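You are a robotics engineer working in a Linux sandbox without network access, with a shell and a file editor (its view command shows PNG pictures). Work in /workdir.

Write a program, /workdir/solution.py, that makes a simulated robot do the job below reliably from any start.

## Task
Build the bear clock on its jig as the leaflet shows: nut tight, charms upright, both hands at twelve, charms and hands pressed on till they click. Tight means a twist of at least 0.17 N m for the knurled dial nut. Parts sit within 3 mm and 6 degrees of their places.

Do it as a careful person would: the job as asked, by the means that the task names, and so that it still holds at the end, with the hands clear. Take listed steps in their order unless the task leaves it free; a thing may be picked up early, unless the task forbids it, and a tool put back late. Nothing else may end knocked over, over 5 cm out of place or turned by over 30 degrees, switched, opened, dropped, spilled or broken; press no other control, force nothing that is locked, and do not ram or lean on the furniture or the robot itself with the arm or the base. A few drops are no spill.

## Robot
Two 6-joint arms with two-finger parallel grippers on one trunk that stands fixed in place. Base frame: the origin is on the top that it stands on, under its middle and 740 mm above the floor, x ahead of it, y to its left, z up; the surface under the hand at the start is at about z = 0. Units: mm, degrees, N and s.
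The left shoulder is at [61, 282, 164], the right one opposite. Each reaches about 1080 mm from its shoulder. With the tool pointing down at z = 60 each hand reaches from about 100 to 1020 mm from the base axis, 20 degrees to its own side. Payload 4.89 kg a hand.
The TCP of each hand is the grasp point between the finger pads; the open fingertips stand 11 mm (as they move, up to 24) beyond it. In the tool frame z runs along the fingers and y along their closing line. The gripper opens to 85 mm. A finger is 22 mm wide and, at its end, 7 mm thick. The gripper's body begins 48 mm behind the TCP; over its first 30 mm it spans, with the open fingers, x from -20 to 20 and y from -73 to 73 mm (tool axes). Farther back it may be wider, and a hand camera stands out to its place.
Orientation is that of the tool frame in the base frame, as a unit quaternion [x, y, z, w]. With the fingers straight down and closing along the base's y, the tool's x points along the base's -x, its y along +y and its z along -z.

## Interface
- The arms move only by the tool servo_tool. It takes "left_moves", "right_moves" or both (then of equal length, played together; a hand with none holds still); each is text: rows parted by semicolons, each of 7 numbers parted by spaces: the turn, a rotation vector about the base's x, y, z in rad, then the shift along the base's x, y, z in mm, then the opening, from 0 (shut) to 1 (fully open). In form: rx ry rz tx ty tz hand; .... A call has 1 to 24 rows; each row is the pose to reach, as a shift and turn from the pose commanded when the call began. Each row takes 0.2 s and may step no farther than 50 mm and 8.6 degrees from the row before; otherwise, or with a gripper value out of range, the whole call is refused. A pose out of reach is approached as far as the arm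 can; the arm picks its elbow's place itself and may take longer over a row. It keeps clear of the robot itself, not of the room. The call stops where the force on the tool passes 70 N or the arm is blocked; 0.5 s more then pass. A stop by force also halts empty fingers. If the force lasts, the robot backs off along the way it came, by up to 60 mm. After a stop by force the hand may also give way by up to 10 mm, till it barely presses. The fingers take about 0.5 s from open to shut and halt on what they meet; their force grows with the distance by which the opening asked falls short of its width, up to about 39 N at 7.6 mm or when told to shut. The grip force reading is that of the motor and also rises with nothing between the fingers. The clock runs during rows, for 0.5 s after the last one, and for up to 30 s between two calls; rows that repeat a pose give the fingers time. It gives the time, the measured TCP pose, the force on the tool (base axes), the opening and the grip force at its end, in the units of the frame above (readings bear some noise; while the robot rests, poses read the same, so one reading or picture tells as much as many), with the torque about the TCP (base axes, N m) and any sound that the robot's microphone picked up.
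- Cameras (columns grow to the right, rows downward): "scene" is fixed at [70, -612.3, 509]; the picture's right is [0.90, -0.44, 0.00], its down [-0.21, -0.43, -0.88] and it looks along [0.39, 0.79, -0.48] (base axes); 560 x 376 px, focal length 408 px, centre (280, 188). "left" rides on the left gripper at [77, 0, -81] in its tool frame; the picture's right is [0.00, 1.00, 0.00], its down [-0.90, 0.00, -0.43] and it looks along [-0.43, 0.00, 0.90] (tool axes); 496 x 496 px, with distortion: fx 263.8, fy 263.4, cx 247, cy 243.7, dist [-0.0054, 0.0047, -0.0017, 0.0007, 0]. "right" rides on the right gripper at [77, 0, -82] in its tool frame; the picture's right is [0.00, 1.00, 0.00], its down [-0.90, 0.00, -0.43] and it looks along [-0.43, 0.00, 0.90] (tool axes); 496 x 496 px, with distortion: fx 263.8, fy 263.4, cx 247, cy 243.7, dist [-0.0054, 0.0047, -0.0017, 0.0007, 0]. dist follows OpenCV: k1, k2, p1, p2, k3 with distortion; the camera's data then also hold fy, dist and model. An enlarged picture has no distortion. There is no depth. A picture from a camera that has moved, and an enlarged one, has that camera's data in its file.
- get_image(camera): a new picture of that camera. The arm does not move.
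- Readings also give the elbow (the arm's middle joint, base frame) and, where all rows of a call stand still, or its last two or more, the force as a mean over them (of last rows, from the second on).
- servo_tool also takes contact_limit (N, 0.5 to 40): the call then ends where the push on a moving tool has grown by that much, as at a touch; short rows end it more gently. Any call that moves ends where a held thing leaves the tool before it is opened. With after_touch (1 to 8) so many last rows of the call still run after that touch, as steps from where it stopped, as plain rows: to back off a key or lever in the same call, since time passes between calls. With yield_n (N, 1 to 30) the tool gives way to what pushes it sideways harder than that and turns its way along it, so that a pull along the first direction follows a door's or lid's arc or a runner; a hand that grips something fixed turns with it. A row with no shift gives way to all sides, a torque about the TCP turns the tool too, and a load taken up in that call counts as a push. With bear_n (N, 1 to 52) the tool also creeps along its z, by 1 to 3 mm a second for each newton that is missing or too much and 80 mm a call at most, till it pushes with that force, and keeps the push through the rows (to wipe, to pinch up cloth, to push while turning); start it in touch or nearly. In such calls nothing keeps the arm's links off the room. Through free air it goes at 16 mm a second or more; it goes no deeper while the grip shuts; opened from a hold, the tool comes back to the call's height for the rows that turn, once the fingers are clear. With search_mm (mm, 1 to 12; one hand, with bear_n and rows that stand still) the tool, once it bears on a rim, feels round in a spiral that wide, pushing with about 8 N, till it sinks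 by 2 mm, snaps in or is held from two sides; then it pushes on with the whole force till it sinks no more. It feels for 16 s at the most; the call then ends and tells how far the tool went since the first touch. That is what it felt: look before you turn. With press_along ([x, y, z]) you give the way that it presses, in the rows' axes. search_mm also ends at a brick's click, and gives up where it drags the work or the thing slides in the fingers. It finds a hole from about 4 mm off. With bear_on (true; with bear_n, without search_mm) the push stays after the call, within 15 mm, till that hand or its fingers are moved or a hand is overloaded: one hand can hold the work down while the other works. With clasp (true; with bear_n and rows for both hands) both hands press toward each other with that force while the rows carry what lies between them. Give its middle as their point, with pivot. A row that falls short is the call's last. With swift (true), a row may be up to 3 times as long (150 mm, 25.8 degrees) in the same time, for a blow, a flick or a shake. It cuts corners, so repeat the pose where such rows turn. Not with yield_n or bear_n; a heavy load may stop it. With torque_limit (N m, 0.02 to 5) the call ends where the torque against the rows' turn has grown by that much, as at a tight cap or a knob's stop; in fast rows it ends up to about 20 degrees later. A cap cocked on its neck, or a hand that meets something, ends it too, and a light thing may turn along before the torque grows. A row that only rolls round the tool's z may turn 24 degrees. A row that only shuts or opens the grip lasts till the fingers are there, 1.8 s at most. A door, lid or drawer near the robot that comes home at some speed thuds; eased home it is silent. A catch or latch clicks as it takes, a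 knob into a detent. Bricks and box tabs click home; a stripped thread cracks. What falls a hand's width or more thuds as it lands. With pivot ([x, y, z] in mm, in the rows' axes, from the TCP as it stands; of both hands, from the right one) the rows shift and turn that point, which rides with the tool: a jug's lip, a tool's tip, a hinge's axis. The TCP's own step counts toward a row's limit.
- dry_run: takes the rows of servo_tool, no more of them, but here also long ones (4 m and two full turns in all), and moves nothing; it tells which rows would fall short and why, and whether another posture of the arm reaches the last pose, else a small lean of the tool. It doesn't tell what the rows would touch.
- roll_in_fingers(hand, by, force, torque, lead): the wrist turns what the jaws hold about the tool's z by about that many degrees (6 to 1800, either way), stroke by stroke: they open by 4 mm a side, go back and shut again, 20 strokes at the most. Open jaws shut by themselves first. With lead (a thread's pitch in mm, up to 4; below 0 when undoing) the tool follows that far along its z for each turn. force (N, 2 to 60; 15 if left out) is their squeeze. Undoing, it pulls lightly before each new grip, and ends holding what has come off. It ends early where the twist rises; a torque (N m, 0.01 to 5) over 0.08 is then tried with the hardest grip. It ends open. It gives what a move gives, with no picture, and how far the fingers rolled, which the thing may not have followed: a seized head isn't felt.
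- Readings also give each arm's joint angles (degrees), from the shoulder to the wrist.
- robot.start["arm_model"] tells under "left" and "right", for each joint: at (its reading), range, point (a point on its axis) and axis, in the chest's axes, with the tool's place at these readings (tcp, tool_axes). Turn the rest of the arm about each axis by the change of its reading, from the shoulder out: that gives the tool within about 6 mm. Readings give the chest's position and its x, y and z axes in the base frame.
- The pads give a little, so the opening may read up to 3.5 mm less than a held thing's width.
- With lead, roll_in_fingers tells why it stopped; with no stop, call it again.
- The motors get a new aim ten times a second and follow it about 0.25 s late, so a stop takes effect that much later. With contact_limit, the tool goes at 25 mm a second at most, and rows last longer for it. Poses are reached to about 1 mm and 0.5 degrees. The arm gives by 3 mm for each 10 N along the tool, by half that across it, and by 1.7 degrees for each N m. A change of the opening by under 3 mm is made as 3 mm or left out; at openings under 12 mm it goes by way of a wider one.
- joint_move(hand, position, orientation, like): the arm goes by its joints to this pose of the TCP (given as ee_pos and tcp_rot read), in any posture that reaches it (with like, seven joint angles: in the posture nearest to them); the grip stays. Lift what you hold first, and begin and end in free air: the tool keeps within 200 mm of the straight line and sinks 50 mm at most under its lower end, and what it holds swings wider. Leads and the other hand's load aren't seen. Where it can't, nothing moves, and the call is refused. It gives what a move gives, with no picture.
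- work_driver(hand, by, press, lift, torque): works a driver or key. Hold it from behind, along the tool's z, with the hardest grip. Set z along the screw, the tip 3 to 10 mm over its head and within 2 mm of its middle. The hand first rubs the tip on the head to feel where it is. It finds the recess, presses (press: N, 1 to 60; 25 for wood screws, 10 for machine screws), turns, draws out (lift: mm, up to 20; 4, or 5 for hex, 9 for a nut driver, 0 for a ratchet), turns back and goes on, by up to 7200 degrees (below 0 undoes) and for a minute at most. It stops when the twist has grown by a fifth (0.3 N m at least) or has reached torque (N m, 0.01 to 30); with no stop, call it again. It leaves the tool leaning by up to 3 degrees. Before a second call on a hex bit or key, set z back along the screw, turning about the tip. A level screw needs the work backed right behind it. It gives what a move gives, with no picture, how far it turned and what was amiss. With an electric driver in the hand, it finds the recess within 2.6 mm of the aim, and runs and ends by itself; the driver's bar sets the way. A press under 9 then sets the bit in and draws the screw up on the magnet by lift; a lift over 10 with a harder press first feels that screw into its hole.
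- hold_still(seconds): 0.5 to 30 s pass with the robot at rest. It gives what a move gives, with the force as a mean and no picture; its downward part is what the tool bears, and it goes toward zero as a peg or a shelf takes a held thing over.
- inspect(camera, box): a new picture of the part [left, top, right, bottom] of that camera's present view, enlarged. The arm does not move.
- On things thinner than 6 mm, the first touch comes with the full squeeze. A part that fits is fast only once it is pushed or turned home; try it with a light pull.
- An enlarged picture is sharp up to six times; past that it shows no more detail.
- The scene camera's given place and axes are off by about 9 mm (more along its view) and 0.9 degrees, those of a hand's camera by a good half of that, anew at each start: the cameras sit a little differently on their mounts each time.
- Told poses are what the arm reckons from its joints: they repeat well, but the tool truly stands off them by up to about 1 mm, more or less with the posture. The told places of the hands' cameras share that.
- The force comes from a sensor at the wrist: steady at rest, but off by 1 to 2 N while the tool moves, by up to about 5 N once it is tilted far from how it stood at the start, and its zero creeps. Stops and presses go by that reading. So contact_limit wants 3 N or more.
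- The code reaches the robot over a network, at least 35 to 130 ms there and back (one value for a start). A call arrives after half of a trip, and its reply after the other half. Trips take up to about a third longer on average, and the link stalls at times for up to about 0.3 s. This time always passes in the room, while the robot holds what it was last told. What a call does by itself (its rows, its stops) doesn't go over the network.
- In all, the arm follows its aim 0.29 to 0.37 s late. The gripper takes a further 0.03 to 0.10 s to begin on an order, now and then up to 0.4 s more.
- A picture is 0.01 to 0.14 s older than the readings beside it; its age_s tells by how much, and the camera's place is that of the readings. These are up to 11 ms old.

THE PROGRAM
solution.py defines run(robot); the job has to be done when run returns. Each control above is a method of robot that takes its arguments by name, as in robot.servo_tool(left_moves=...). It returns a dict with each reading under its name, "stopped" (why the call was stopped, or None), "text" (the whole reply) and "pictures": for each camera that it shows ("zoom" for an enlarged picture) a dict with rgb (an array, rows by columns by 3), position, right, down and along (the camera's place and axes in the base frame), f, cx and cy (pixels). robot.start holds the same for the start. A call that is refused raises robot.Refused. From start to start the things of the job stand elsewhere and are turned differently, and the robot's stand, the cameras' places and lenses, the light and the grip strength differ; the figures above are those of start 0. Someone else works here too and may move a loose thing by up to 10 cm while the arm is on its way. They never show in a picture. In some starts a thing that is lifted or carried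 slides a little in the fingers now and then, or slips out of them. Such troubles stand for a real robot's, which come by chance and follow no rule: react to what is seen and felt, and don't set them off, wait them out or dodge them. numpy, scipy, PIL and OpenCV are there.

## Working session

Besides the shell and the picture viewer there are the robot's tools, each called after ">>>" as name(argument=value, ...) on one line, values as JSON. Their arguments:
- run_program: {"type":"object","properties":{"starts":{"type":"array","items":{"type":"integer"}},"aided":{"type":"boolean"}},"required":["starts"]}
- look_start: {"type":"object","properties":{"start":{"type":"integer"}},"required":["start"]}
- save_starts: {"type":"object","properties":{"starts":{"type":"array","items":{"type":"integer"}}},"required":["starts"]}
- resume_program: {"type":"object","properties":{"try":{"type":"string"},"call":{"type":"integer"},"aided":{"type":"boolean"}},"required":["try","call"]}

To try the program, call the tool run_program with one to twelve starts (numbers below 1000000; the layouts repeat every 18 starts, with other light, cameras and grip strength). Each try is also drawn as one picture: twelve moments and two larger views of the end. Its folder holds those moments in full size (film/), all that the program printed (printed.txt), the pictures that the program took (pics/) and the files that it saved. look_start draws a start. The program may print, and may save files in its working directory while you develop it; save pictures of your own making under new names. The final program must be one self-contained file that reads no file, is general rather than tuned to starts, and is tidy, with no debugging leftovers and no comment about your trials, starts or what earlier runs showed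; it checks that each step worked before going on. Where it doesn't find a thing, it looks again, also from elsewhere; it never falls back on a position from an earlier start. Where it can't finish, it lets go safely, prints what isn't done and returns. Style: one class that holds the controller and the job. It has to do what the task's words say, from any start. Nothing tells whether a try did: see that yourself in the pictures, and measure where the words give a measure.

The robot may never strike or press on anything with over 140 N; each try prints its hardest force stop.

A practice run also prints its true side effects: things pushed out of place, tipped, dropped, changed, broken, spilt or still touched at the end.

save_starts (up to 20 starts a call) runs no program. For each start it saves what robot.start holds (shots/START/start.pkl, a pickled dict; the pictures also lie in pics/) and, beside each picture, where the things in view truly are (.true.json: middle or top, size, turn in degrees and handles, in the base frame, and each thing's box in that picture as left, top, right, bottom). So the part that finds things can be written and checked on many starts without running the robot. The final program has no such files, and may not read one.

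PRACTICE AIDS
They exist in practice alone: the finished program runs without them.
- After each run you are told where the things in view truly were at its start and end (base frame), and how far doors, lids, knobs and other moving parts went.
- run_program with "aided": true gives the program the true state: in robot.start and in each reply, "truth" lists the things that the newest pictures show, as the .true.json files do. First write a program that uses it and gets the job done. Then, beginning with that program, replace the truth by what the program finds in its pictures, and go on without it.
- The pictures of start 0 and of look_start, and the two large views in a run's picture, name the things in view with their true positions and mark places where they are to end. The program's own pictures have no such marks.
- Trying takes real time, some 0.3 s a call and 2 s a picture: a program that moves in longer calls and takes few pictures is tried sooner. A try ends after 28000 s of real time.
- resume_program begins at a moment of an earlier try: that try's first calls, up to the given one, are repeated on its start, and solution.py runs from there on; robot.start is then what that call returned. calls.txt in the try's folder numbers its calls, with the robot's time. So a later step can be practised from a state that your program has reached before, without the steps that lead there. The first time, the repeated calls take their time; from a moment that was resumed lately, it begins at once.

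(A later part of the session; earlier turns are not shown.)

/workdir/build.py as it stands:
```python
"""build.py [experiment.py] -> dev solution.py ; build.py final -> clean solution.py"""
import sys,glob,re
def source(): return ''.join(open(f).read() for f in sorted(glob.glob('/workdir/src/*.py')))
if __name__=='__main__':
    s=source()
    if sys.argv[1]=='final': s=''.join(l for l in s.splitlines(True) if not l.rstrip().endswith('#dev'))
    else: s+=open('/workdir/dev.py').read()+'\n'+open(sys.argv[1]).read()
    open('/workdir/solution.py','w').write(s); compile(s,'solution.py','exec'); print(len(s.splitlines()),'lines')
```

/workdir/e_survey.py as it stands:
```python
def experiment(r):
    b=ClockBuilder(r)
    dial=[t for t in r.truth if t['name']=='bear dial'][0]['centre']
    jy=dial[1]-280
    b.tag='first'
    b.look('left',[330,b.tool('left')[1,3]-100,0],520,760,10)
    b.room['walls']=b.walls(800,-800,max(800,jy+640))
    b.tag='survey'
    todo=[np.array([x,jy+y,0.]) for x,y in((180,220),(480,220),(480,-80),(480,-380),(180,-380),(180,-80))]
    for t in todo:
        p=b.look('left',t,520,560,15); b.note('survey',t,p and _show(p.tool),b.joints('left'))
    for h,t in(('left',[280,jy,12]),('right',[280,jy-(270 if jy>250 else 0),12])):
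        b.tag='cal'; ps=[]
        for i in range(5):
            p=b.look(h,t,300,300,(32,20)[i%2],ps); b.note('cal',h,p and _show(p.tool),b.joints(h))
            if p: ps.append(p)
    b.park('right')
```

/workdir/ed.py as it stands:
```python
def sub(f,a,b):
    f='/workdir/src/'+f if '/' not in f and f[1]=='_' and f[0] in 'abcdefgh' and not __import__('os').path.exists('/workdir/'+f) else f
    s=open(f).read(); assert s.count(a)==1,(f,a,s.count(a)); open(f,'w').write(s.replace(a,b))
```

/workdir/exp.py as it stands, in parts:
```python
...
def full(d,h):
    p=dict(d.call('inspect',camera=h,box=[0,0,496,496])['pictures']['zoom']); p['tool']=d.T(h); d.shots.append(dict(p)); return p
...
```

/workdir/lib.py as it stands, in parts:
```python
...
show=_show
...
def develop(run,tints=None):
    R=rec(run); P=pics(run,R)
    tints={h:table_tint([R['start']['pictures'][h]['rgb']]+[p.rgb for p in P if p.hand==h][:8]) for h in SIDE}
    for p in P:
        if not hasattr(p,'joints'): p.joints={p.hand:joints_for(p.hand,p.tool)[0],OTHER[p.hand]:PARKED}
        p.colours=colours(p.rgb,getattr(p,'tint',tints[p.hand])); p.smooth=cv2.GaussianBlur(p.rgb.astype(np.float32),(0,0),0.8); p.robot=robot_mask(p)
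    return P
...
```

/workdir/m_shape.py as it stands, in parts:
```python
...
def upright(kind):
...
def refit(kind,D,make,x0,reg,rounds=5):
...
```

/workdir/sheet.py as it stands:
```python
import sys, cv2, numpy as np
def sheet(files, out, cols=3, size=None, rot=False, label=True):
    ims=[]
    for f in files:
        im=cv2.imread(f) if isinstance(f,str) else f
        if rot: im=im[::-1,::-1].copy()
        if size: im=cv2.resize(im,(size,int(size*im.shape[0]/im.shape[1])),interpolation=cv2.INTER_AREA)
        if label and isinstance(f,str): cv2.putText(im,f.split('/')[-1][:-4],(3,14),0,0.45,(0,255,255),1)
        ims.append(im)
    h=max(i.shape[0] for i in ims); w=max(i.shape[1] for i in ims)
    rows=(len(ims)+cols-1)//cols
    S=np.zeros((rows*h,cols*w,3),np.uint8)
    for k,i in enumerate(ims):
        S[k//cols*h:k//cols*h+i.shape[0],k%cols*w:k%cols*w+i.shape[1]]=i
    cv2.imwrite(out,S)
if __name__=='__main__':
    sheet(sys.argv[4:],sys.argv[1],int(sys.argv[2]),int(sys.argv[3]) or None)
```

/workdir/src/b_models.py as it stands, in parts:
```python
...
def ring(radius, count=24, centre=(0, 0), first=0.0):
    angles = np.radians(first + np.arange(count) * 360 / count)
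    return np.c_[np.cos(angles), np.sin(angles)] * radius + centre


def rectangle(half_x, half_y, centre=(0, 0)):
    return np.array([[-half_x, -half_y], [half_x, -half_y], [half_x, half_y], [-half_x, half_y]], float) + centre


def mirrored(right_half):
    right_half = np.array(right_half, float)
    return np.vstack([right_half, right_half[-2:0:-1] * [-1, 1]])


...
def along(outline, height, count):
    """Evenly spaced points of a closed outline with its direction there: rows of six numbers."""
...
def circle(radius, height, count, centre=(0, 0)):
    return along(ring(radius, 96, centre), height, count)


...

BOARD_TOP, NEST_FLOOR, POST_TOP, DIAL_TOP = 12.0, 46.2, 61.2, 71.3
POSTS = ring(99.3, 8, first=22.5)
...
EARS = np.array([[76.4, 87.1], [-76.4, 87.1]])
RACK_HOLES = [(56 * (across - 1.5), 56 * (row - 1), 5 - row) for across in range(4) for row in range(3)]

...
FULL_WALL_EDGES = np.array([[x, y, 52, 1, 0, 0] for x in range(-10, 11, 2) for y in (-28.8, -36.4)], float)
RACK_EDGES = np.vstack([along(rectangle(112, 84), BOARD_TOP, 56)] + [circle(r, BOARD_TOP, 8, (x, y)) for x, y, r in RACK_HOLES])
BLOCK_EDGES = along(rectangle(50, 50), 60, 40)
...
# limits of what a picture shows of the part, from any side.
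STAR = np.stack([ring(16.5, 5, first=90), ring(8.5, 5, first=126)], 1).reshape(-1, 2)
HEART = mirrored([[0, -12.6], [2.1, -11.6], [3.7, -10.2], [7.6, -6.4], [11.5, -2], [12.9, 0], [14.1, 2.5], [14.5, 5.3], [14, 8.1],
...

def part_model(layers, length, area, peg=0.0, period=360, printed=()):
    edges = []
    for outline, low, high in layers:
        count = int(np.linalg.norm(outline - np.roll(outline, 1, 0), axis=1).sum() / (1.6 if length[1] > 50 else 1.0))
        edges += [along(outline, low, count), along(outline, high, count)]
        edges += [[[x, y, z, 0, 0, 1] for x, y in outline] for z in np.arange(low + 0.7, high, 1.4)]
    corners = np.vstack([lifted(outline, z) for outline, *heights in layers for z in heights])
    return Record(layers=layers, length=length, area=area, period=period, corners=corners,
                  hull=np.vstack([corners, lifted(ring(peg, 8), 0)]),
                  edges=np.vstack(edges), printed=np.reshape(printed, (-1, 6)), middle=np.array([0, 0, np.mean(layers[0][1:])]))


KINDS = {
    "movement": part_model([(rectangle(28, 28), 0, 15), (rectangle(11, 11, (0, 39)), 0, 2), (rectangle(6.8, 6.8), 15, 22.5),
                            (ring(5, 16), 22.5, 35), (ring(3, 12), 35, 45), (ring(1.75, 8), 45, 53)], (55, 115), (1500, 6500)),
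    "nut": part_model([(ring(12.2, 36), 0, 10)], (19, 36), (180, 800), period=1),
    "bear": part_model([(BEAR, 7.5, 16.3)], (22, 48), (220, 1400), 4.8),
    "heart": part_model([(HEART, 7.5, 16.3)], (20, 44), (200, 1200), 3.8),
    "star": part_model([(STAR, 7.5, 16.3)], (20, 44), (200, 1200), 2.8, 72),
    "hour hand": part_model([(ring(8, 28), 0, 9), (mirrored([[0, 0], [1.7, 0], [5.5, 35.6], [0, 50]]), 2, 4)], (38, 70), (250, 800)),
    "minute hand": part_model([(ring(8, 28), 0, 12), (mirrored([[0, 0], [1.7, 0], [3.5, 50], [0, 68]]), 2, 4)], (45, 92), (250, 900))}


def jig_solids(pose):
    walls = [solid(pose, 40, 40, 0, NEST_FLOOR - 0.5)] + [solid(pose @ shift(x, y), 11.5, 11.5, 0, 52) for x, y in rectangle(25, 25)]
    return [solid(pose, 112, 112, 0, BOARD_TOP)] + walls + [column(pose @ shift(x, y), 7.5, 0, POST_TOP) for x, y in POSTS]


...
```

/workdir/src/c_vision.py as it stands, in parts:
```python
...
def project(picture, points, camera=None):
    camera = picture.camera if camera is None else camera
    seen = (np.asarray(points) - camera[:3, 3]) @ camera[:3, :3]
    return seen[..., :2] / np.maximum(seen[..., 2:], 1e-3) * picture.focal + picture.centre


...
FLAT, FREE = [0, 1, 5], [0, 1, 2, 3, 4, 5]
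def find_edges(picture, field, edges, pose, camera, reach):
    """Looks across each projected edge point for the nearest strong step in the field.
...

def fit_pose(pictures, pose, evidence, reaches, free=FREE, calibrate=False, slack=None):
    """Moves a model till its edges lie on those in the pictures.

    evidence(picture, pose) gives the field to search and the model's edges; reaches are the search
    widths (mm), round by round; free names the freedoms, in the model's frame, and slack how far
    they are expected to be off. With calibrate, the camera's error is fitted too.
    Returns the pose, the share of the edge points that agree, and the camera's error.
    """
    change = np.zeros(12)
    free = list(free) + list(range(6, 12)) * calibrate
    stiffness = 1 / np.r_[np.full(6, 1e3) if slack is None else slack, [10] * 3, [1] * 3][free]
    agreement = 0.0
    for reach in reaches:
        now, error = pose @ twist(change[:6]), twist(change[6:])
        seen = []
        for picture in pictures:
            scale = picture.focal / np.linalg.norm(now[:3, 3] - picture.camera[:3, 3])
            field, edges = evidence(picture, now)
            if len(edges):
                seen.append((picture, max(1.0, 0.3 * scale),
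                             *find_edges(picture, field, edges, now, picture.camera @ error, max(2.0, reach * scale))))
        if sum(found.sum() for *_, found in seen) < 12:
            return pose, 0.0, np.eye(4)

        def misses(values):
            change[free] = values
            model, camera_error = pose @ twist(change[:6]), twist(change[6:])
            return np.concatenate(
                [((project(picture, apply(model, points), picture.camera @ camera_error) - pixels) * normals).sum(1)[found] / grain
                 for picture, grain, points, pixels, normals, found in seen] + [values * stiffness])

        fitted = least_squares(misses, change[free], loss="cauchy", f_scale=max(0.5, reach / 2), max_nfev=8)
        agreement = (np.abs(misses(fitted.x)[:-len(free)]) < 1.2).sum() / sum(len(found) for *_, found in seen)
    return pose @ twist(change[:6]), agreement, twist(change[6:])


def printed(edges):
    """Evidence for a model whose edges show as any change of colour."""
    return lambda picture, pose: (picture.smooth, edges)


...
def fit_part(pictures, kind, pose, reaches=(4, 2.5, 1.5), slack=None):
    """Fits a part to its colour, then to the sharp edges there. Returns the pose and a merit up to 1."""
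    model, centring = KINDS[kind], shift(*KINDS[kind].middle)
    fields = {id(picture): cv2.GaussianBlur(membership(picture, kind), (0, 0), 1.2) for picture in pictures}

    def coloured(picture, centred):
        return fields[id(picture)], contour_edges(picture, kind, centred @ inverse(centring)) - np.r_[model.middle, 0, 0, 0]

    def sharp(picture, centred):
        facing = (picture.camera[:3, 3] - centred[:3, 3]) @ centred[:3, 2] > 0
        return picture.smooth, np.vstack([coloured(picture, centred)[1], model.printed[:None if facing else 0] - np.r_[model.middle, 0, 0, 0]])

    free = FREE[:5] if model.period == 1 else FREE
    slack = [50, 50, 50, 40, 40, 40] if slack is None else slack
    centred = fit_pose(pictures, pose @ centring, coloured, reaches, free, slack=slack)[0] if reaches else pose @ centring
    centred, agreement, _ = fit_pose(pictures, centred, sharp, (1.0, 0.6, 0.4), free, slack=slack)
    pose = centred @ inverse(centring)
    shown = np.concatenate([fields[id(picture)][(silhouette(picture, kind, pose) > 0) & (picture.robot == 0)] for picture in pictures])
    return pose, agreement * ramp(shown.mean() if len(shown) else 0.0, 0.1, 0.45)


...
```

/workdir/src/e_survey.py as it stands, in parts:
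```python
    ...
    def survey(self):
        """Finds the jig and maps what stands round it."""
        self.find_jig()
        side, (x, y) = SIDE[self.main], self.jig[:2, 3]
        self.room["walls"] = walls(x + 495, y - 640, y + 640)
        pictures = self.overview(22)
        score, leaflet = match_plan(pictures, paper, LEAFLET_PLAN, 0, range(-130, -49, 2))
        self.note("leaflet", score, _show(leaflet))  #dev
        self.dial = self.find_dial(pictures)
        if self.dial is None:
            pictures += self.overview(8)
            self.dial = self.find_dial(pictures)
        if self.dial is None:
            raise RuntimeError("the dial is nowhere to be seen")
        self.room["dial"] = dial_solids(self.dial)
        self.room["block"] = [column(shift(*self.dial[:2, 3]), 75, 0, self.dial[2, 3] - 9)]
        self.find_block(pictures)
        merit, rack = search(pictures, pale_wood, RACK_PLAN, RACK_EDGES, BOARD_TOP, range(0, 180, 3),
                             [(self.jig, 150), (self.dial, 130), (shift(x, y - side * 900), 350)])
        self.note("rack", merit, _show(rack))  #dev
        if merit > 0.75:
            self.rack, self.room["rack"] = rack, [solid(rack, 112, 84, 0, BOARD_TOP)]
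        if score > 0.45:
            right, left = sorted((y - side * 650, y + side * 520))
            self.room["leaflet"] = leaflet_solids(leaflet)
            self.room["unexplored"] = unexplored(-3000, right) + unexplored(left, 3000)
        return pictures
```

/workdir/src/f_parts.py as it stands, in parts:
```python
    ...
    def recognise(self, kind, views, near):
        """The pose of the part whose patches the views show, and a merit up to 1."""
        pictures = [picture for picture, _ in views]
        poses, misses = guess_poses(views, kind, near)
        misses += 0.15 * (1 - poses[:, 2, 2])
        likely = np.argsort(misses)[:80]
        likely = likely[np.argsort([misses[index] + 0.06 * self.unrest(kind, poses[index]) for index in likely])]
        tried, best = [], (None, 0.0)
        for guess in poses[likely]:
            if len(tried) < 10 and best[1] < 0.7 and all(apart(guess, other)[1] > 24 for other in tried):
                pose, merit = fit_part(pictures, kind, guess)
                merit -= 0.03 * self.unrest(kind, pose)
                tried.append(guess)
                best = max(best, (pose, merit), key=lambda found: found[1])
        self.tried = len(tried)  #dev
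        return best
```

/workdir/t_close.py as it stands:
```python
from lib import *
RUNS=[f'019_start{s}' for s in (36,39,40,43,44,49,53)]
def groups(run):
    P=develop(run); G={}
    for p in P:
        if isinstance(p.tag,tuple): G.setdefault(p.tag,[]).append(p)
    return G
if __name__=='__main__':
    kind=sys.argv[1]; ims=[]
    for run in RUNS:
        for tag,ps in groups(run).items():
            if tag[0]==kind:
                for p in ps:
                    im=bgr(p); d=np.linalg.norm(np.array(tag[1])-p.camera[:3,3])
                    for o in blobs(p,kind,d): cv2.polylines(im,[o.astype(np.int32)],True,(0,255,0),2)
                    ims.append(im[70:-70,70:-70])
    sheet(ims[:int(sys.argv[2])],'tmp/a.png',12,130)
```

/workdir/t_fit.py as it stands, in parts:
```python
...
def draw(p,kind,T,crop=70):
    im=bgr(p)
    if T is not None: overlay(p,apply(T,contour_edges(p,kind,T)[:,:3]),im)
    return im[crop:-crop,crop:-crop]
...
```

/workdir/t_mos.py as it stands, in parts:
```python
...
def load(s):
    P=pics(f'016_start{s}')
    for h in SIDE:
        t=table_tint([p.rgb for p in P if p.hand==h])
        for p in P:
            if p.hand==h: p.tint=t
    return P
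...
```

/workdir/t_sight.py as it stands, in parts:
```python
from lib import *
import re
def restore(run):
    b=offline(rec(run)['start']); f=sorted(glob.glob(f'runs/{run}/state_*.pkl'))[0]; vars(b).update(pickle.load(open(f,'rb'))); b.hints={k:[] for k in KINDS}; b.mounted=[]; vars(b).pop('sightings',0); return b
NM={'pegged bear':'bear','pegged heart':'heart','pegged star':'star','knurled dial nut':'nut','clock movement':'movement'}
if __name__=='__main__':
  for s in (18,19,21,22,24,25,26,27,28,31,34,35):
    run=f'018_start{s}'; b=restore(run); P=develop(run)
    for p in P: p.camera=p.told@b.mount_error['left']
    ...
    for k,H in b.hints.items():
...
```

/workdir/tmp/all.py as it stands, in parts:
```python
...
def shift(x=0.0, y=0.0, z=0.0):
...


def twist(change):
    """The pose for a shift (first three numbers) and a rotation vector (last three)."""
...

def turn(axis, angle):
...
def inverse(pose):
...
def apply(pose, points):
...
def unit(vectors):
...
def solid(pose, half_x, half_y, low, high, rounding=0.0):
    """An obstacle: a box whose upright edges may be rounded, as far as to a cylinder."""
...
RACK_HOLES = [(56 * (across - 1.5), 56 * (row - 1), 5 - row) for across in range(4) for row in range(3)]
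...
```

View /workdir/tmp/a.png

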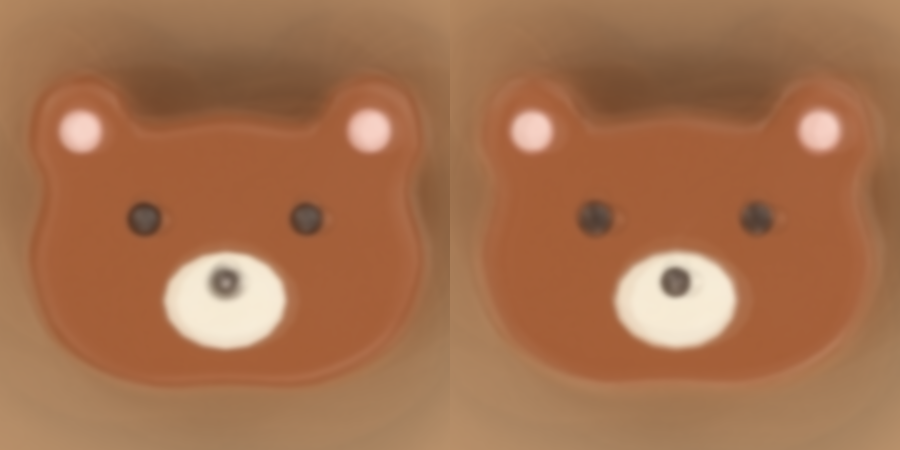

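```bash
cd /workdir; python3 - <<'E'
from lib import *
A=np.load('tmp/bearface.npy'); a=(A[1]+A[2])/2
for name,(x,y),r,ch,sg in (('ear',(11.5,7.5),3,2,1),('ear',(-11.5,7.5),3,2,1),('eye',(6.4,.5),2.5,0,-1),('muz',(0,-6),6,2,1)):
    xs=np.arange(-18,18,0.08); X,Y=np.meshgrid(xs,-xs); w=np.hypot(X-x,Y-y)<r; v=a[...,ch]*sg; ring_=w&(np.hypot(X-x,Y-y)>r-0.4)
    th=(np.median(v[ring_])+np.percentile(v[w],88))/2; m=(w&(v>th)).astype(np.uint8)
    c=max(cv2.findContours(m,0,1)[0],key=len); (u,vv),(d1,d2),an=cv2.fitEllipse(c); print(name,-18+u*.08,18-vv*.08,d1*.04+.04,d2*.04+.04)
# peg position from bears / hearts in the rack
for kind in('bear','heart'):
  for T,m,calls,rack,tr in pickle.load(open(f'tmp/up_{kind}.pkl','rb')):
    if T[2,3]>5:
        H=np.array([apply(rack,[x,y,7]) for x,y,_ in RACK_HOLES]); h=H[np.argmin(np.linalg.norm(H-T[:3,3],axis=1))]; print(kind,apply(inverse(T),h),end='; ')
  print()
  print(kind,'truth centre',np.mean([apply(inverse(T),tr[0]['centre']) for T,m,calls,rack,tr in pickle.load(open(f'tmp/up_{kind}.pkl','rb'))],0))
E
```

```text
ear 11.571916503906252 7.601068115234375 1.6746136474609377 1.6960073852539064
ear -11.506207275390626 7.545831298828125 1.6401754760742189 1.6708372497558595
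eye 6.499716796874999 0.5229309082031257 1.3283283996582032 1.3618505859375
muz 0.052891845703125995 -5.972292480468752 3.8424212646484377 4.829078369140625
bear [ 0.12 -1.21  0.69]; bear [ 0.12 -1.26  0.69]; bear [ 1.71 -1.24  0.3 ]; bear [ 1.5  -0.91  0.07]; bear [ 1.56 -1.3  -2.  ]; bear [ 1.32 -4.16 -1.96]; bear [ 1.76 -3.8  -2.14]; bear [-0.78 -0.18 -1.  ]; 
bear truth centre [ 0.69 -0.43  8.54]
heart [-0.24  1.88 -0.49]; 
heart truth centre [ 0.04 -0.23  8.62]
```

```bash
cd /workdir; python3 - <<'E'
import re,numpy as np
s=open('src/b_models.py').read()
a=s.index('STAR = np'); b=s.index('def part_model')
s=s[:a]+'''STAR = np.vstack([np.array([[0.87, 15.26], [0, 16.14], [-0.87, 15.26], [-4.63, 7.71], [-5.9, 6.78]]) @ turn("z", -72 * point)[:2, :2]
                  for point in range(5)])
HEART = mirrored([[0, -12.62], [2.22, -11.76], [3.95, -10.14], [8.94, -5.19], [10.54, -3.48], [12.05, -1.67], [13.29, 0.35], [14.14, 2.55],
                  [14.51, 4.87], [14.37, 7.24], [13.17, 9.23], [11.5, 10.83], [9.59, 12.06], [7.26, 12.11], [5.04, 11.47], [3.19, 10.19],
                  [1.83, 8.26], [0, 6.74]])
BEAR = mirrored([[0, -13.2], [4.28, -13.42], [6.47, -13.28], [8.64, -12.72], [10.67, -11.83], [12.51, -10.63], [14.07, -9.07], [15.09, -7.16],
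                 [15.73, -5.1], [16.04, -2.97], [15.83, -0.9], [15.15, 1.14], [14.9, 3.3], [15.86, 5.2], [16.01, 7.3], [15.63, 9.35],
                 [14.47, 11.03], [12.78, 11.84], [11.01, 12.11], [9.3, 11.53], [7.83, 10.09], [6.55, 8.22], [4.21, 8.38], [0, 8.92]])
BEAR_FACE = np.vstack([along(ring(1, 48) * [4.84, 3.85] + [0, -5.97], 17.25, 28)] + [circle(1.67, 17.25, 12, (x, 7.57)) for x in (-11.54, 11.54)])


'''+s[b:]
s=s.replace('[(BEAR, 7.5, 16.3)], (22, 48), (220, 1400), 4.8)','[(BEAR, 7.85, 16.3)], (22, 48), (220, 1400), 4.8, printed=BEAR_FACE)').replace('(HEART, 7.5,','(HEART, 7.85,').replace('(STAR, 7.5,','(STAR, 7.85,')
open('src/b_models.py','w').write(s)
E
cat > m_peg.py <<'E'
from t_close import *
from t_sight import restore
for run in RUNS:
    b=restore(run); P=develop(run); byc={p.call:p for p in P}
    for kind in('bear','heart'):
        for T,m,calls,rack,tr in pickle.load(open(f'tmp/up_{kind}.pkl','rb')):
            if T[2,3]>5 and np.allclose(rack,b.rack):
                z=byc[calls[0]]; w=byc[calls[0]+1]
                K,a,_=fit_pose([w],rack,printed(RACK_EDGES),[5,3,1.5,1,0.6],[0,1,2,5])
                T0=shift(z=K[2,3]+7-T[2,3])@T; T0[:2,3]+=(lambda d:d[:2]/d[2]*(K[2,3]+7-T[2,3]))(T[:3,3]+[0,0,12]-z.camera[:3,3])
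                T1,m=fit_part([z],kind,T0,(1.5,),slack=[50,50,.01,.01,.01,40])
                H=np.array([apply(K,[x,y,7]) for x,y,_ in RACK_HOLES]); h=H[np.argmin(np.linalg.norm(H-T1[:3,3],axis=1))]
                print(kind,'%.2f %.2f'%(a,m),apply(inverse(T1),h),'cam dir',unit(apply(inverse(T1),z.camera[:3,3])),'rack z %.1f'%K[2,3])
E
python3 m_peg.py
```

```text
bear 0.47 0.70 [-1.43 -2.35  0.  ] cam dir [0.34 0.35 0.87] rack z 2.7
bear 0.57 0.57 [ 0.3  -2.87  0.  ] cam dir [-0.2   0.45  0.87] rack z 3.5
bear 0.43 0.66 [-0.65 -1.24  0.  ] cam dir [ 0.47 -0.15  0.87] rack z 2.7
bear 0.36 0.56 [-1.07 -2.97  0.  ] cam dir [0.13 0.47 0.87] rack z 3.2
bear 0.46 0.64 [ 1.05 -2.29  0.  ] cam dir [-0.36  0.34  0.87] rack z 2.3
bear 0.53 0.36 [ 0.71 -1.67  0.  ] cam dir [0.5  0.02 0.86] rack z 2.8
bear 0.45 0.62 [-0.26 -2.73  0.  ] cam dir [-0.04  0.49  0.87] rack z 3.3
bear 0.50 0.30 [-0.65 -1.88  0.  ] cam dir [-0.46 -0.2   0.86] rack z 3.0
heart 0.43 0.68 [-1.05 -0.73  0.  ] cam dir [0.22 0.47 0.86] rack z 2.7
```

```bash
cd /workdir; python3 - <<'E'
from ed import sub
sub('/workdir/src/b_models.py','BOARD_TOP, NEST_FLOOR, POST_TOP, DIAL_TOP = 12.0, 46.2, 61.2, 71.3','BOARD_TOP, RACK_TOP, NEST_FLOOR, POST_TOP, DIAL_TOP = 12.0, 15.0, 46.2, 61.2, 71.3')
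sub('/workdir/src/b_models.py','along(rectangle(112, 84), BOARD_TOP, 56)] + [circle(r, BOARD_TOP,','along(rectangle(112, 84), RACK_TOP, 56)] + [circle(r, RACK_TOP,')
sub('/workdir/src/e_survey.py','RACK_EDGES, BOARD_TOP,','RACK_EDGES, RACK_TOP,')
sub('/workdir/src/e_survey.py','solid(rack, 112, 84, 0, BOARD_TOP)','solid(rack, 112, 84, 0, RACK_TOP)')
E
cat > m_rack2.py <<'E'
from t_close import *
from t_sight import restore
# rack geometry from the 5-view right-hand pictures of run 016 (camera error fitted too)
ST=pickle.load(open('tmp/static.pkl','rb'))
for s in (0,2,11,14):
    P=[p for p in develop(f'016_start{s}')[7:] if p.hand=='right']
    for hx,hy,pitch in ((112,84,56),(111,83,56),(110,82.5,55),(113,85,56),(112,84,55)):
        Ed=np.vstack([along(rectangle(hx,hy),15,56)]+[circle(r,15,8,(x*pitch/56,y*pitch/56)) for x,y,r in RACK_HOLES])
        K,a,E=fit_pose(P,ST[s]['rack'],printed(Ed),[12,8,5,3,2,1,1],FLAT,True); print('%.2f'%a,end=' ')
    for nm,Ed in (('outline',RACK_EDGES[:56]),('r543',RACK_EDGES[56:]),('r345',np.vstack([circle(8-r,15,8,(x,y)) for x,y,r in RACK_HOLES]))):
        K,a,E=fit_pose(P,ST[s]['rack'],printed(Ed),[12,8,5,3,2,1,1],FLAT,True); print(nm,'%.2f'%a,show(K)[:32],end=' ')
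    print()
E
python3 m_rack2.py; python3 m_peg.py
```

```text
0.36 0.39 0.36 0.41 0.42 outline 0.73 (314.8 -28.9 0.0 yaw 79.8 tilt 0 r543 0.21 (319.8 -24.8 0.0 yaw 87.6 tilt 0 r345 0.26 (317.7 -26.5 0.0 yaw 85.6 tilt 0 
0.42 0.46 0.41 0.46 0.47 outline 0.72 (285.0 86.1 0.0 yaw 91.2 tilt 0. r543 0.32 (285.5 86.8 0.0 yaw 92.8 tilt 0. r345 0.49 (285.2 86.4 0.0 yaw 90.2 tilt 0. 
0.33 0.35 0.34 0.38 0.34 outline 0.62 (285.9 85.5 0.0 yaw 89.8 tilt 0. r543 0.29 (285.7 85.4 0.0 yaw 91.1 tilt 0. r345 0.42 (286.2 84.9 0.0 yaw 90.4 tilt 0. 
0.48 0.47 0.46 0.45 0.46 outline 0.79 (285.6 -14.9 0.0 yaw 90.1 tilt 0 r543 0.31 (285.8 -14.6 0.0 yaw 92.6 tilt 0 r345 0.54 (286.1 -14.5 0.0 yaw 90.5 tilt 0 
bear 0.42 0.87 [ 0.27 -1.18  0.  ] cam dir [0.34 0.35 0.87] rack z -1.0
bear 0.57 0.74 [-0.49 -0.8   0.  ] cam dir [-0.2   0.45  0.87] rack z 0.5
bear 0.45 0.62 [ 1.14 -1.94  0.  ] cam dir [ 0.47 -0.15  0.87] rack z -1.0
bear 0.40 0.78 [-0.19 -0.93  0.  ] cam dir [0.13 0.47 0.87] rack z -0.4
bear 0.47 0.75 [-0.38 -0.81  0.  ] cam dir [-0.36  0.34  0.87] rack z -0.6
bear 0.48 0.84 [ 0.72 -1.54 -0.  ] cam dir [0.5  0.02 0.87] rack z -0.3
bear 0.46 0.79 [-0.47 -0.73  0.  ] cam dir [-0.04  0.49  0.87] rack z 0.4
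bear 0.50 0.29 [-2.69 -2.19  0.  ] cam dir [-0.47 -0.19  0.86] rack z -0.0
heart 0.43 0.83 [-0.01  1.25  0.  ] cam dir [0.21 0.47 0.86] rack z -0.3
```

```bash
cd /workdir; cat > m_rack2.py <<'E'
from t_close import *
ST=pickle.load(open('tmp/static.pkl','rb'))
V=[]
for s in (0,2,11,14,8,15):
    P=[p for p in develop(f'016_start{s}')[7:] if p.hand=='right']
    K,a,E=fit_pose(P,ST[s]['rack']@turn('z',180),printed(RACK_EDGES[:56]),[12,8,5,3,2,1,1],FLAT,True)
    for p in P: p.camera=p.told@E
    row=[]
    for x,y,r in RACK_HOLES:
        best=max((fit_pose(P,K@shift(x,y),printed(circle(rr,15,24)),[3,2,1,.6],[0,1])[:2]+(rr,) for rr in (3,4,5)),key=lambda r:r[1])
        row.append([*(inverse(K)@best[0])[:2,3],best[2],best[1]])
    V.append(row)
print(np.median(V,0))
E
python3 m_rack2.py
```

```text
[[-84.01 -55.95   5.     0.61]
 [-83.99  -0.22   5.     0.64]
 [-83.97  56.01   3.5    0.68]
 [-28.08 -55.92   4.5    0.41]
 [-27.91  -0.12   5.     0.68]
 [-28.05  55.81   4.     0.67]
 [ 28.46 -55.83   4.5    0.38]
 [ 27.99  -0.13   5.     0.65]
 [ 28.08  56.07   4.     0.61]
 [ 83.95 -56.5    5.     0.46]
 [ 84.07  -0.07   5.     0.62]
 [ 84.26  56.     4.     0.61]]
```

```bash
cd /workdir; sed -i 's/56 \* (row - 1), 5 - row)/56 * (row - 1), 6 - row)/' src/b_models.py; sed -i "s/K,a,_=fit_pose(\[w\],rack,printed(RACK_EDGES),\[5,3,1.5,1,0.6\],\[0,1,2,5\])/K,a,_=max((fit_pose([w],rack@turn('z',q),printed(RACK_EDGES),[5,3,1.5,1,0.6],[0,1,2,5]) for q in (0,180)),key=lambda r:r[1])/" m_peg.py; python3 m_peg.py; python3 - <<'E'
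from lib import *
for o in (HEART,BEAR):
    m=cv2.moments(o.astype(np.float32)); print(m['m01']/m['m00'])
E
```

```text
bear 0.69 0.87 [ 0.31 -1.12  0.  ] cam dir [0.34 0.35 0.87] rack z -1.0
bear 0.71 0.77 [-0.37 -1.1   0.  ] cam dir [-0.2   0.45  0.87] rack z -1.2
bear 0.70 0.66 [ 1.   -1.87  0.  ] cam dir [ 0.47 -0.15  0.87] rack z -1.1
bear 0.58 0.69 [ 0.31 -0.98  0.  ] cam dir [0.13 0.47 0.87] rack z -1.5
bear 0.85 0.77 [-0.51 -0.85 -0.  ] cam dir [-0.36  0.34  0.87] rack z -0.7
bear 0.72 0.83 [ 0.66 -1.65 -0.  ] cam dir [0.5  0.02 0.87] rack z -0.6
bear 0.69 0.76 [-0.21 -1.04  0.  ] cam dir [-0.04  0.49  0.87] rack z -0.5
bear 0.68 0.31 [-1.75 -2.19  0.  ] cam dir [-0.46 -0.19  0.87] rack z -0.4
heart 0.63 0.85 [0.35 1.12 0.  ] cam dir [0.21 0.47 0.86] rack z -0.1
1.4407431170736777
-1.0289686787969567
```

```bash
cd /workdir; python3 - <<'E'
from ed import sub
sub('/workdir/src/b_models.py','[1.83, 8.26], [0, 6.74]])','[1.83, 8.26], [0, 6.74]]) - [0, 0.45]')
sub('/workdir/src/b_models.py','[4.21, 8.38], [0, 8.92]])','[4.21, 8.38], [0, 8.92]]) + [0, 1.75]')
sub('/workdir/src/b_models.py','[0, -5.97], 17.25','[0, -4.22], 17.25')
sub('/workdir/src/b_models.py','(x, 7.57)','(x, 9.32)')
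E
cat > m_shape2.py <<'E'
from m_shape import *
kind=sys.argv[1]; M=KINDS[kind]; D=upright(kind); print(kind,len(D),np.round([d[2] for d in D],2))
def circ(r,z):
    o=[]
    for d in D:
        for p in d[0]:
            pts,pix,nor,ok=find_edges(p,p.smooth,circle(r,z,24),d[1],p.camera,5); o.append((p,d[1],pts[ok],pix[ok],nor[ok]))
    f=lambda v:np.concatenate([((project(p,apply(T,np.c_[q[:,:2]*v[0]/r,np.full(len(q),v[1])]))-pix)*nor).sum(1) for p,T,q,pix,nor in o])
    s=least_squares(f,[r,z],loss='cauchy'); print('circle',r,z,'->',s.x,'found %.2f mad %.2f'%(len(s.fun)/24/len(o),np.median(abs(s.fun))))
if kind=='nut':
    x=refit(kind,D,lambda v:part_model([(ring(v[0],36),v[1],10)],M.length,M.area,period=1),[12.2,0],lambda v:[v[1]*30],3); print(x); circ(5.3,10); circ(11.3,10)
if kind=='hour hand':
    x=refit(kind,D,lambda v:part_model([(ring(v[0],28),v[1],9),(mirrored([[0,0],[v[2],0],[v[3],v[4]],[0,v[5]]]),v[6],v[7])],M.length,M.area),[8,0,1.7,5.5,35.6,50,2,4],lambda v:[v[1]*30],5); print(x); circ(3.1,9); circ(8,9)
if kind=='minute hand':
    x=refit(kind,D,lambda v:part_model([(ring(v[0],28),0,v[1]),(mirrored([[0,0],[v[2],0],[v[3],v[4]],[0,v[5]]]),v[6],v[7])],M.length,M.area),[8,11,2.2,4,54,69,2,4],lambda v:[0*v[1]],6); print(x); circ(8,x[1])
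print('z',np.round([d[1][2,3] for d in D],1))
from t_fit import draw
sheet([draw(p,kind,d[1],90) for d in D[:2] for p in d[0]],'tmp/a_%s.png'%kind[0],4)
E
export OMP_NUM_THREADS=1; (python3 m_shape2.py nut; python3 m_shape2.py "hour hand") 2>&1 | grep -v "^[0-3] merit" > tmp/o1 & python3 m_shape2.py "minute hand" | grep -v "^[0-4] merit"; wait; cat tmp/o1; python3 -c "
import cv2,numpy as np
cv2.imwrite('tmp/a.png',np.vstack([cv2.imread('tmp/a_%s.png'%k) for k in 'nhm']))"
```

```text
minute hand 7 [0.5  0.59 0.54 0.6  0.52 0.56 0.43]
5 merit [0.6  0.84 0.89] mad px 0.13
[ 7.96 10.8   2.75  3.88 54.96 68.2   2.69  2.69]
circle 8 10.795348282868273 -> [ 7.94 10.8 ] found 0.90 mad 0.30
z [-0.7  1.3  2.1  1.9 -0.2  0.2  1.2]
nut 7 [0.62 0.52 0.54 0.57 0.69 0.63 0.42]
[12.23 -0.01]
circle 5.3 10 -> [ 5.29 10.96] found 0.82 mad 1.09
circle 11.3 10 -> [11.5  10.96] found 0.77 mad 1.18
z [-0.2  0.4 -1.   0.3 -1.7  0.1  2. ]
hour hand 4 [0.65 0.61 0.63 0.52]
4 merit [0.64 0.66 0.77] mad px 0.28
[ 7.97 -0.01  2.41  5.45 35.89 49.58  2.7   2.71]
circle 3.1 9 -> [3.05 9.05] found 0.85 mad 0.39
circle 8 9 -> [7.97 8.95] found 0.83 mad 0.28
z [-0.9 -0.5  1.7  1.4]
```

View /workdir/tmp/a.png

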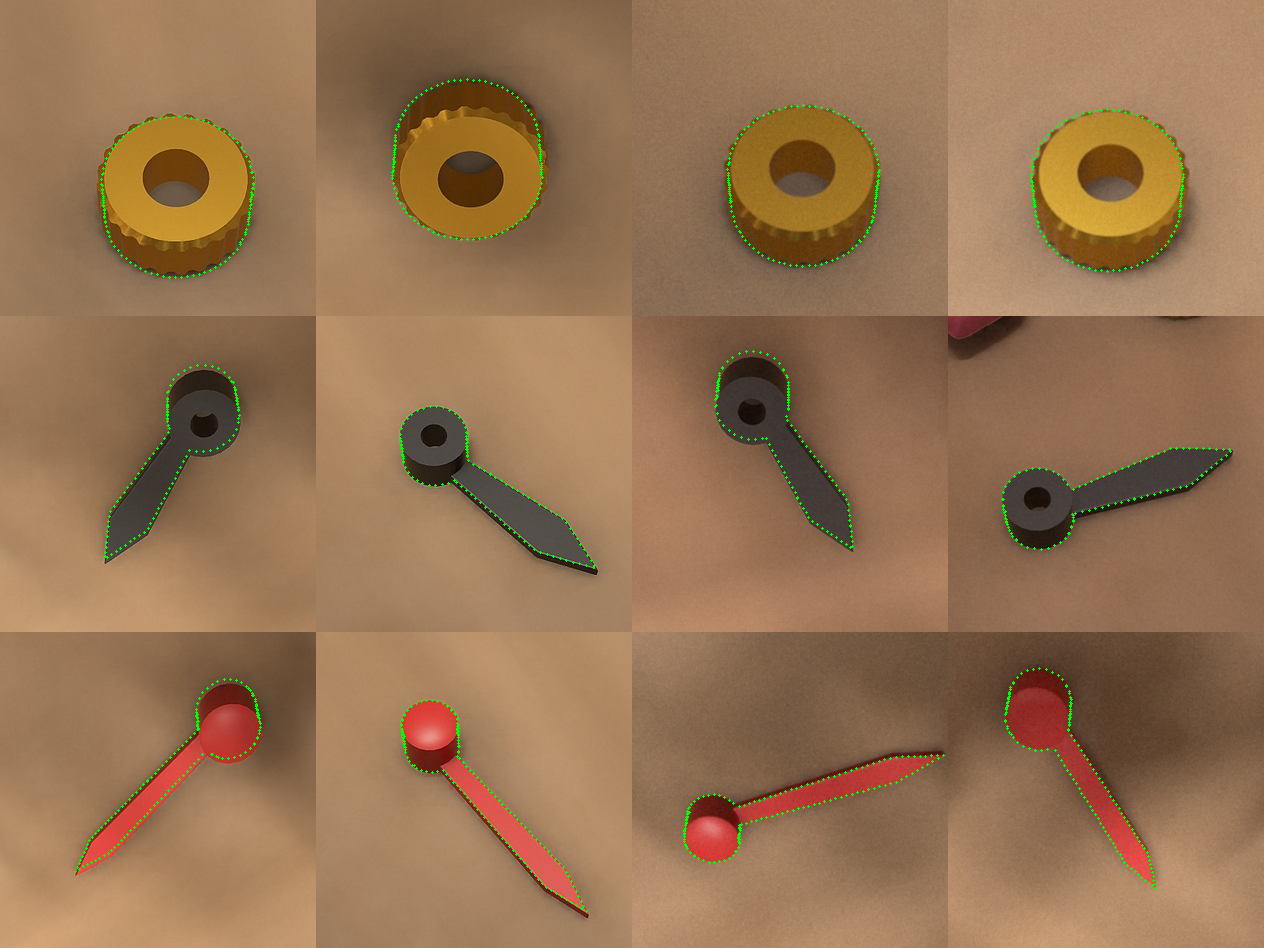

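```bash
cd /workdir; python3 - <<'E'
from ed import sub
s=open('src/b_models.py').read()
a=s.index('KINDS = {'); b=s.index('def jig_solids')
s=s[:a]+'''KINDS = {
    "movement": part_model([(rectangle(28, 28), 0, 15), (rectangle(11, 11, (0, 39)), 0, 2), (rectangle(6.8, 6.8), 15, 22.5),
                            (ring(5, 16), 22.5, 35), (ring(3, 12), 35, 45), (ring(1.75, 8), 45, 53)], (55, 115), (1500, 6500),
                           printed=along(rectangle(28, 28), 15, 48)),
    "nut": part_model([(ring(12.35, 36), 0.6, 9.2)], (19, 36), (180, 800), period=1,
                      printed=np.vstack([circle(5.29, 10, 40), circle(11.5, 10, 60)])),
    "bear": part_model([(BEAR, 7.85, 16.3)], (22, 48), (220, 1400), 4.8, printed=BEAR_FACE),
    "heart": part_model([(HEART, 7.85, 16.3)], (20, 44), (200, 1200), 3.8),
    "star": part_model([(STAR, 7.85, 16.3)], (20, 44), (200, 1200), 2.8, 72),
    "hour hand": part_model([(ring(7.97, 28), 0, 9), (HOUR_BLADE, 0.2, 2.7)], (38, 70), (250, 850),
                            printed=np.vstack([circle(3.05, 9, 20), circle(7.97, 9, 28)])),
    "minute hand": part_model([(ring(7.96, 28), 0, 10.8), (MINUTE_BLADE, 0.2, 2.7)], (45, 92), (250, 950), printed=circle(7.95, 10.8, 28))}


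'''+s[b:]
s=s.replace('''

def part_model''','''HOUR_BLADE = mirrored([[0, 6], [2.9, 6], [5.45, 35.9], [0, 49.6]])
MINUTE_BLADE = mirrored([[0, 6], [2.85, 6], [3.88, 55], [0, 68.2]])


def part_model''',1).replace('''11.54)])

HOUR''','''11.54)])
HOUR''')
open('src/b_models.py','w').write(s)
s=open('src/c_vision.py').read()
a=s.index('def fit_pose'); b=s.index('def printed')
s=s[:a]+'''def fit_pose(pictures, pose, evidence, reaches, free=FREE, calibrate=False, slack=None):
    """Moves a model till its edges lie on those in the pictures.

    evidence(picture, pose) gives the field to search and the model's edges; reaches are the search
    widths (mm), round by round; free names the freedoms, in the model's frame, and slack how far
    they are expected to be off. With calibrate, the camera's error is fitted too. Of several
    pictures each may shift a little, as the arm does not quite stand where it reckons.
    Returns the pose, the share of the edge points that agree, and the camera's error.
    """
    change = np.zeros(12 + 2 * len(pictures))
    free = list(free) + list(range(6, 12)) * calibrate + list(range(12, len(change))) * (len(pictures) > 1)
    stiffness = 1 / np.r_[np.full(6, 1e3) if slack is None else slack, [10] * 3, [1] * 3, np.full(2 * len(pictures), 0.4)][free]
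    agreement = 0.0
    for reach in reaches:
        now, error = pose @ twist(change[:6]), twist(change[6:12])
        seen = []
        for picture, wobble in zip(pictures, change[12:].reshape(-1, 2)):
            scale = picture.focal / np.linalg.norm(now[:3, 3] - picture.camera[:3, 3])
            field, edges = evidence(picture, now)
            if len(edges):
                camera = picture.camera @ error @ shift(*wobble)
                seen.append((picture, wobble, max(1.0, 0.3 * scale), *find_edges(picture, field, edges, now, camera, max(2.0, reach * scale))))
        if sum(found.sum() for *_, found in seen) < 12:
            return pose, 0.0, np.eye(4)

        def misses(values):
            change[free] = values
            model, camera_error = pose @ twist(change[:6]), twist(change[6:12])
            return np.concatenate(
                [((project(picture, apply(model, points), picture.camera @ camera_error @ shift(*wobble)) - pixels) * normals).sum(1)[found]
                 / grain for picture, wobble, grain, points, pixels, normals, found in seen] + [values * stiffness])

        fitted = least_squares(misses, change[free], loss="cauchy", f_scale=max(0.5, reach / 2), max_nfev=8)
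        agreement = (np.abs(misses(fitted.x)[:-len(free)]) < 1.2).sum() / sum(len(found) for *_, found in seen)
    return pose @ twist(change[:6]), agreement, twist(change[6:12])


'''+s[b:]
open('src/c_vision.py','w').write(s)
sub('/workdir/src/c_vision.py','(1.0, 0.6, 0.4), free','(1.5, 0.9, 0.6, 0.4), free')
sub('/workdir/src/f_parts.py','best[1] < 0.7','best[1] < 0.8')
E
export OMP_NUM_THREADS=1; time python3 t_fit.py nut,bear,heart,star,"hour hand","minute hand"
```

```text
nut 0.9s 0.00 0.59 0.00 0.00 0.73 0.00 0.00
bear 0.9s 0.82 0.23!(31/0) 0.23!(35/0) 0.27!(157/0) 0.11!(20/0) 0.68 0.00? 0.53 0.47!(177/0) 0.40!(138/0) 0.16!(32/0) 0.00? 0.17? 0.29!(163/0) 0.28!(6/0) 0.24? 0.84 0.64!(179/0) 0.86 0.53 0.77 0.19? 0.00? 0.86 0.58 0.55 0.86 0.86 0.33!(157/0) 0.83
heart 0.9s 0.31!(32/0) 0.41!(19/0) 0.02!(26/0) 0.32!(41/0) 0.33!(41/0) 0.42!(143/39) 0.45!(57/47) 0.47!(12/0) 0.81 0.85? 0.62? 0.86 0.17!(35/0) 0.23!(34/0) 0.26? 0.08? 0.43 0.24!(29/0) 0.28!(39/0) 0.51!(129/45) 0.65 0.31!(35/0) 0.52 0.31!(39/0) 0.47 0.12!(27/0) 0.57!(152/31)
star 0.9s 0.78 0.46 0.42 0.79 0.76 0.46 0.75 0.71!(147/32) 0.73? 0.41 0.81 0.72!(147/32) 0.43? 0.81 0.43 0.76? 0.47 0.63 0.53 0.77 0.75 0.52 0.43 0.80 0.59 0.55 0.79 0.47
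hour hand 0.8s 0.03!(133/0) 0.92 0.95 0.27!(111/0) 0.32!(171/0) 0.29!(17/0)
minute hand 0.7s 0.42? 0.45? 0.86 0.54 0.33? 0.88? 0.86?
real	0m58.178s
user	1m39.999s
sys	0m2.555s
```

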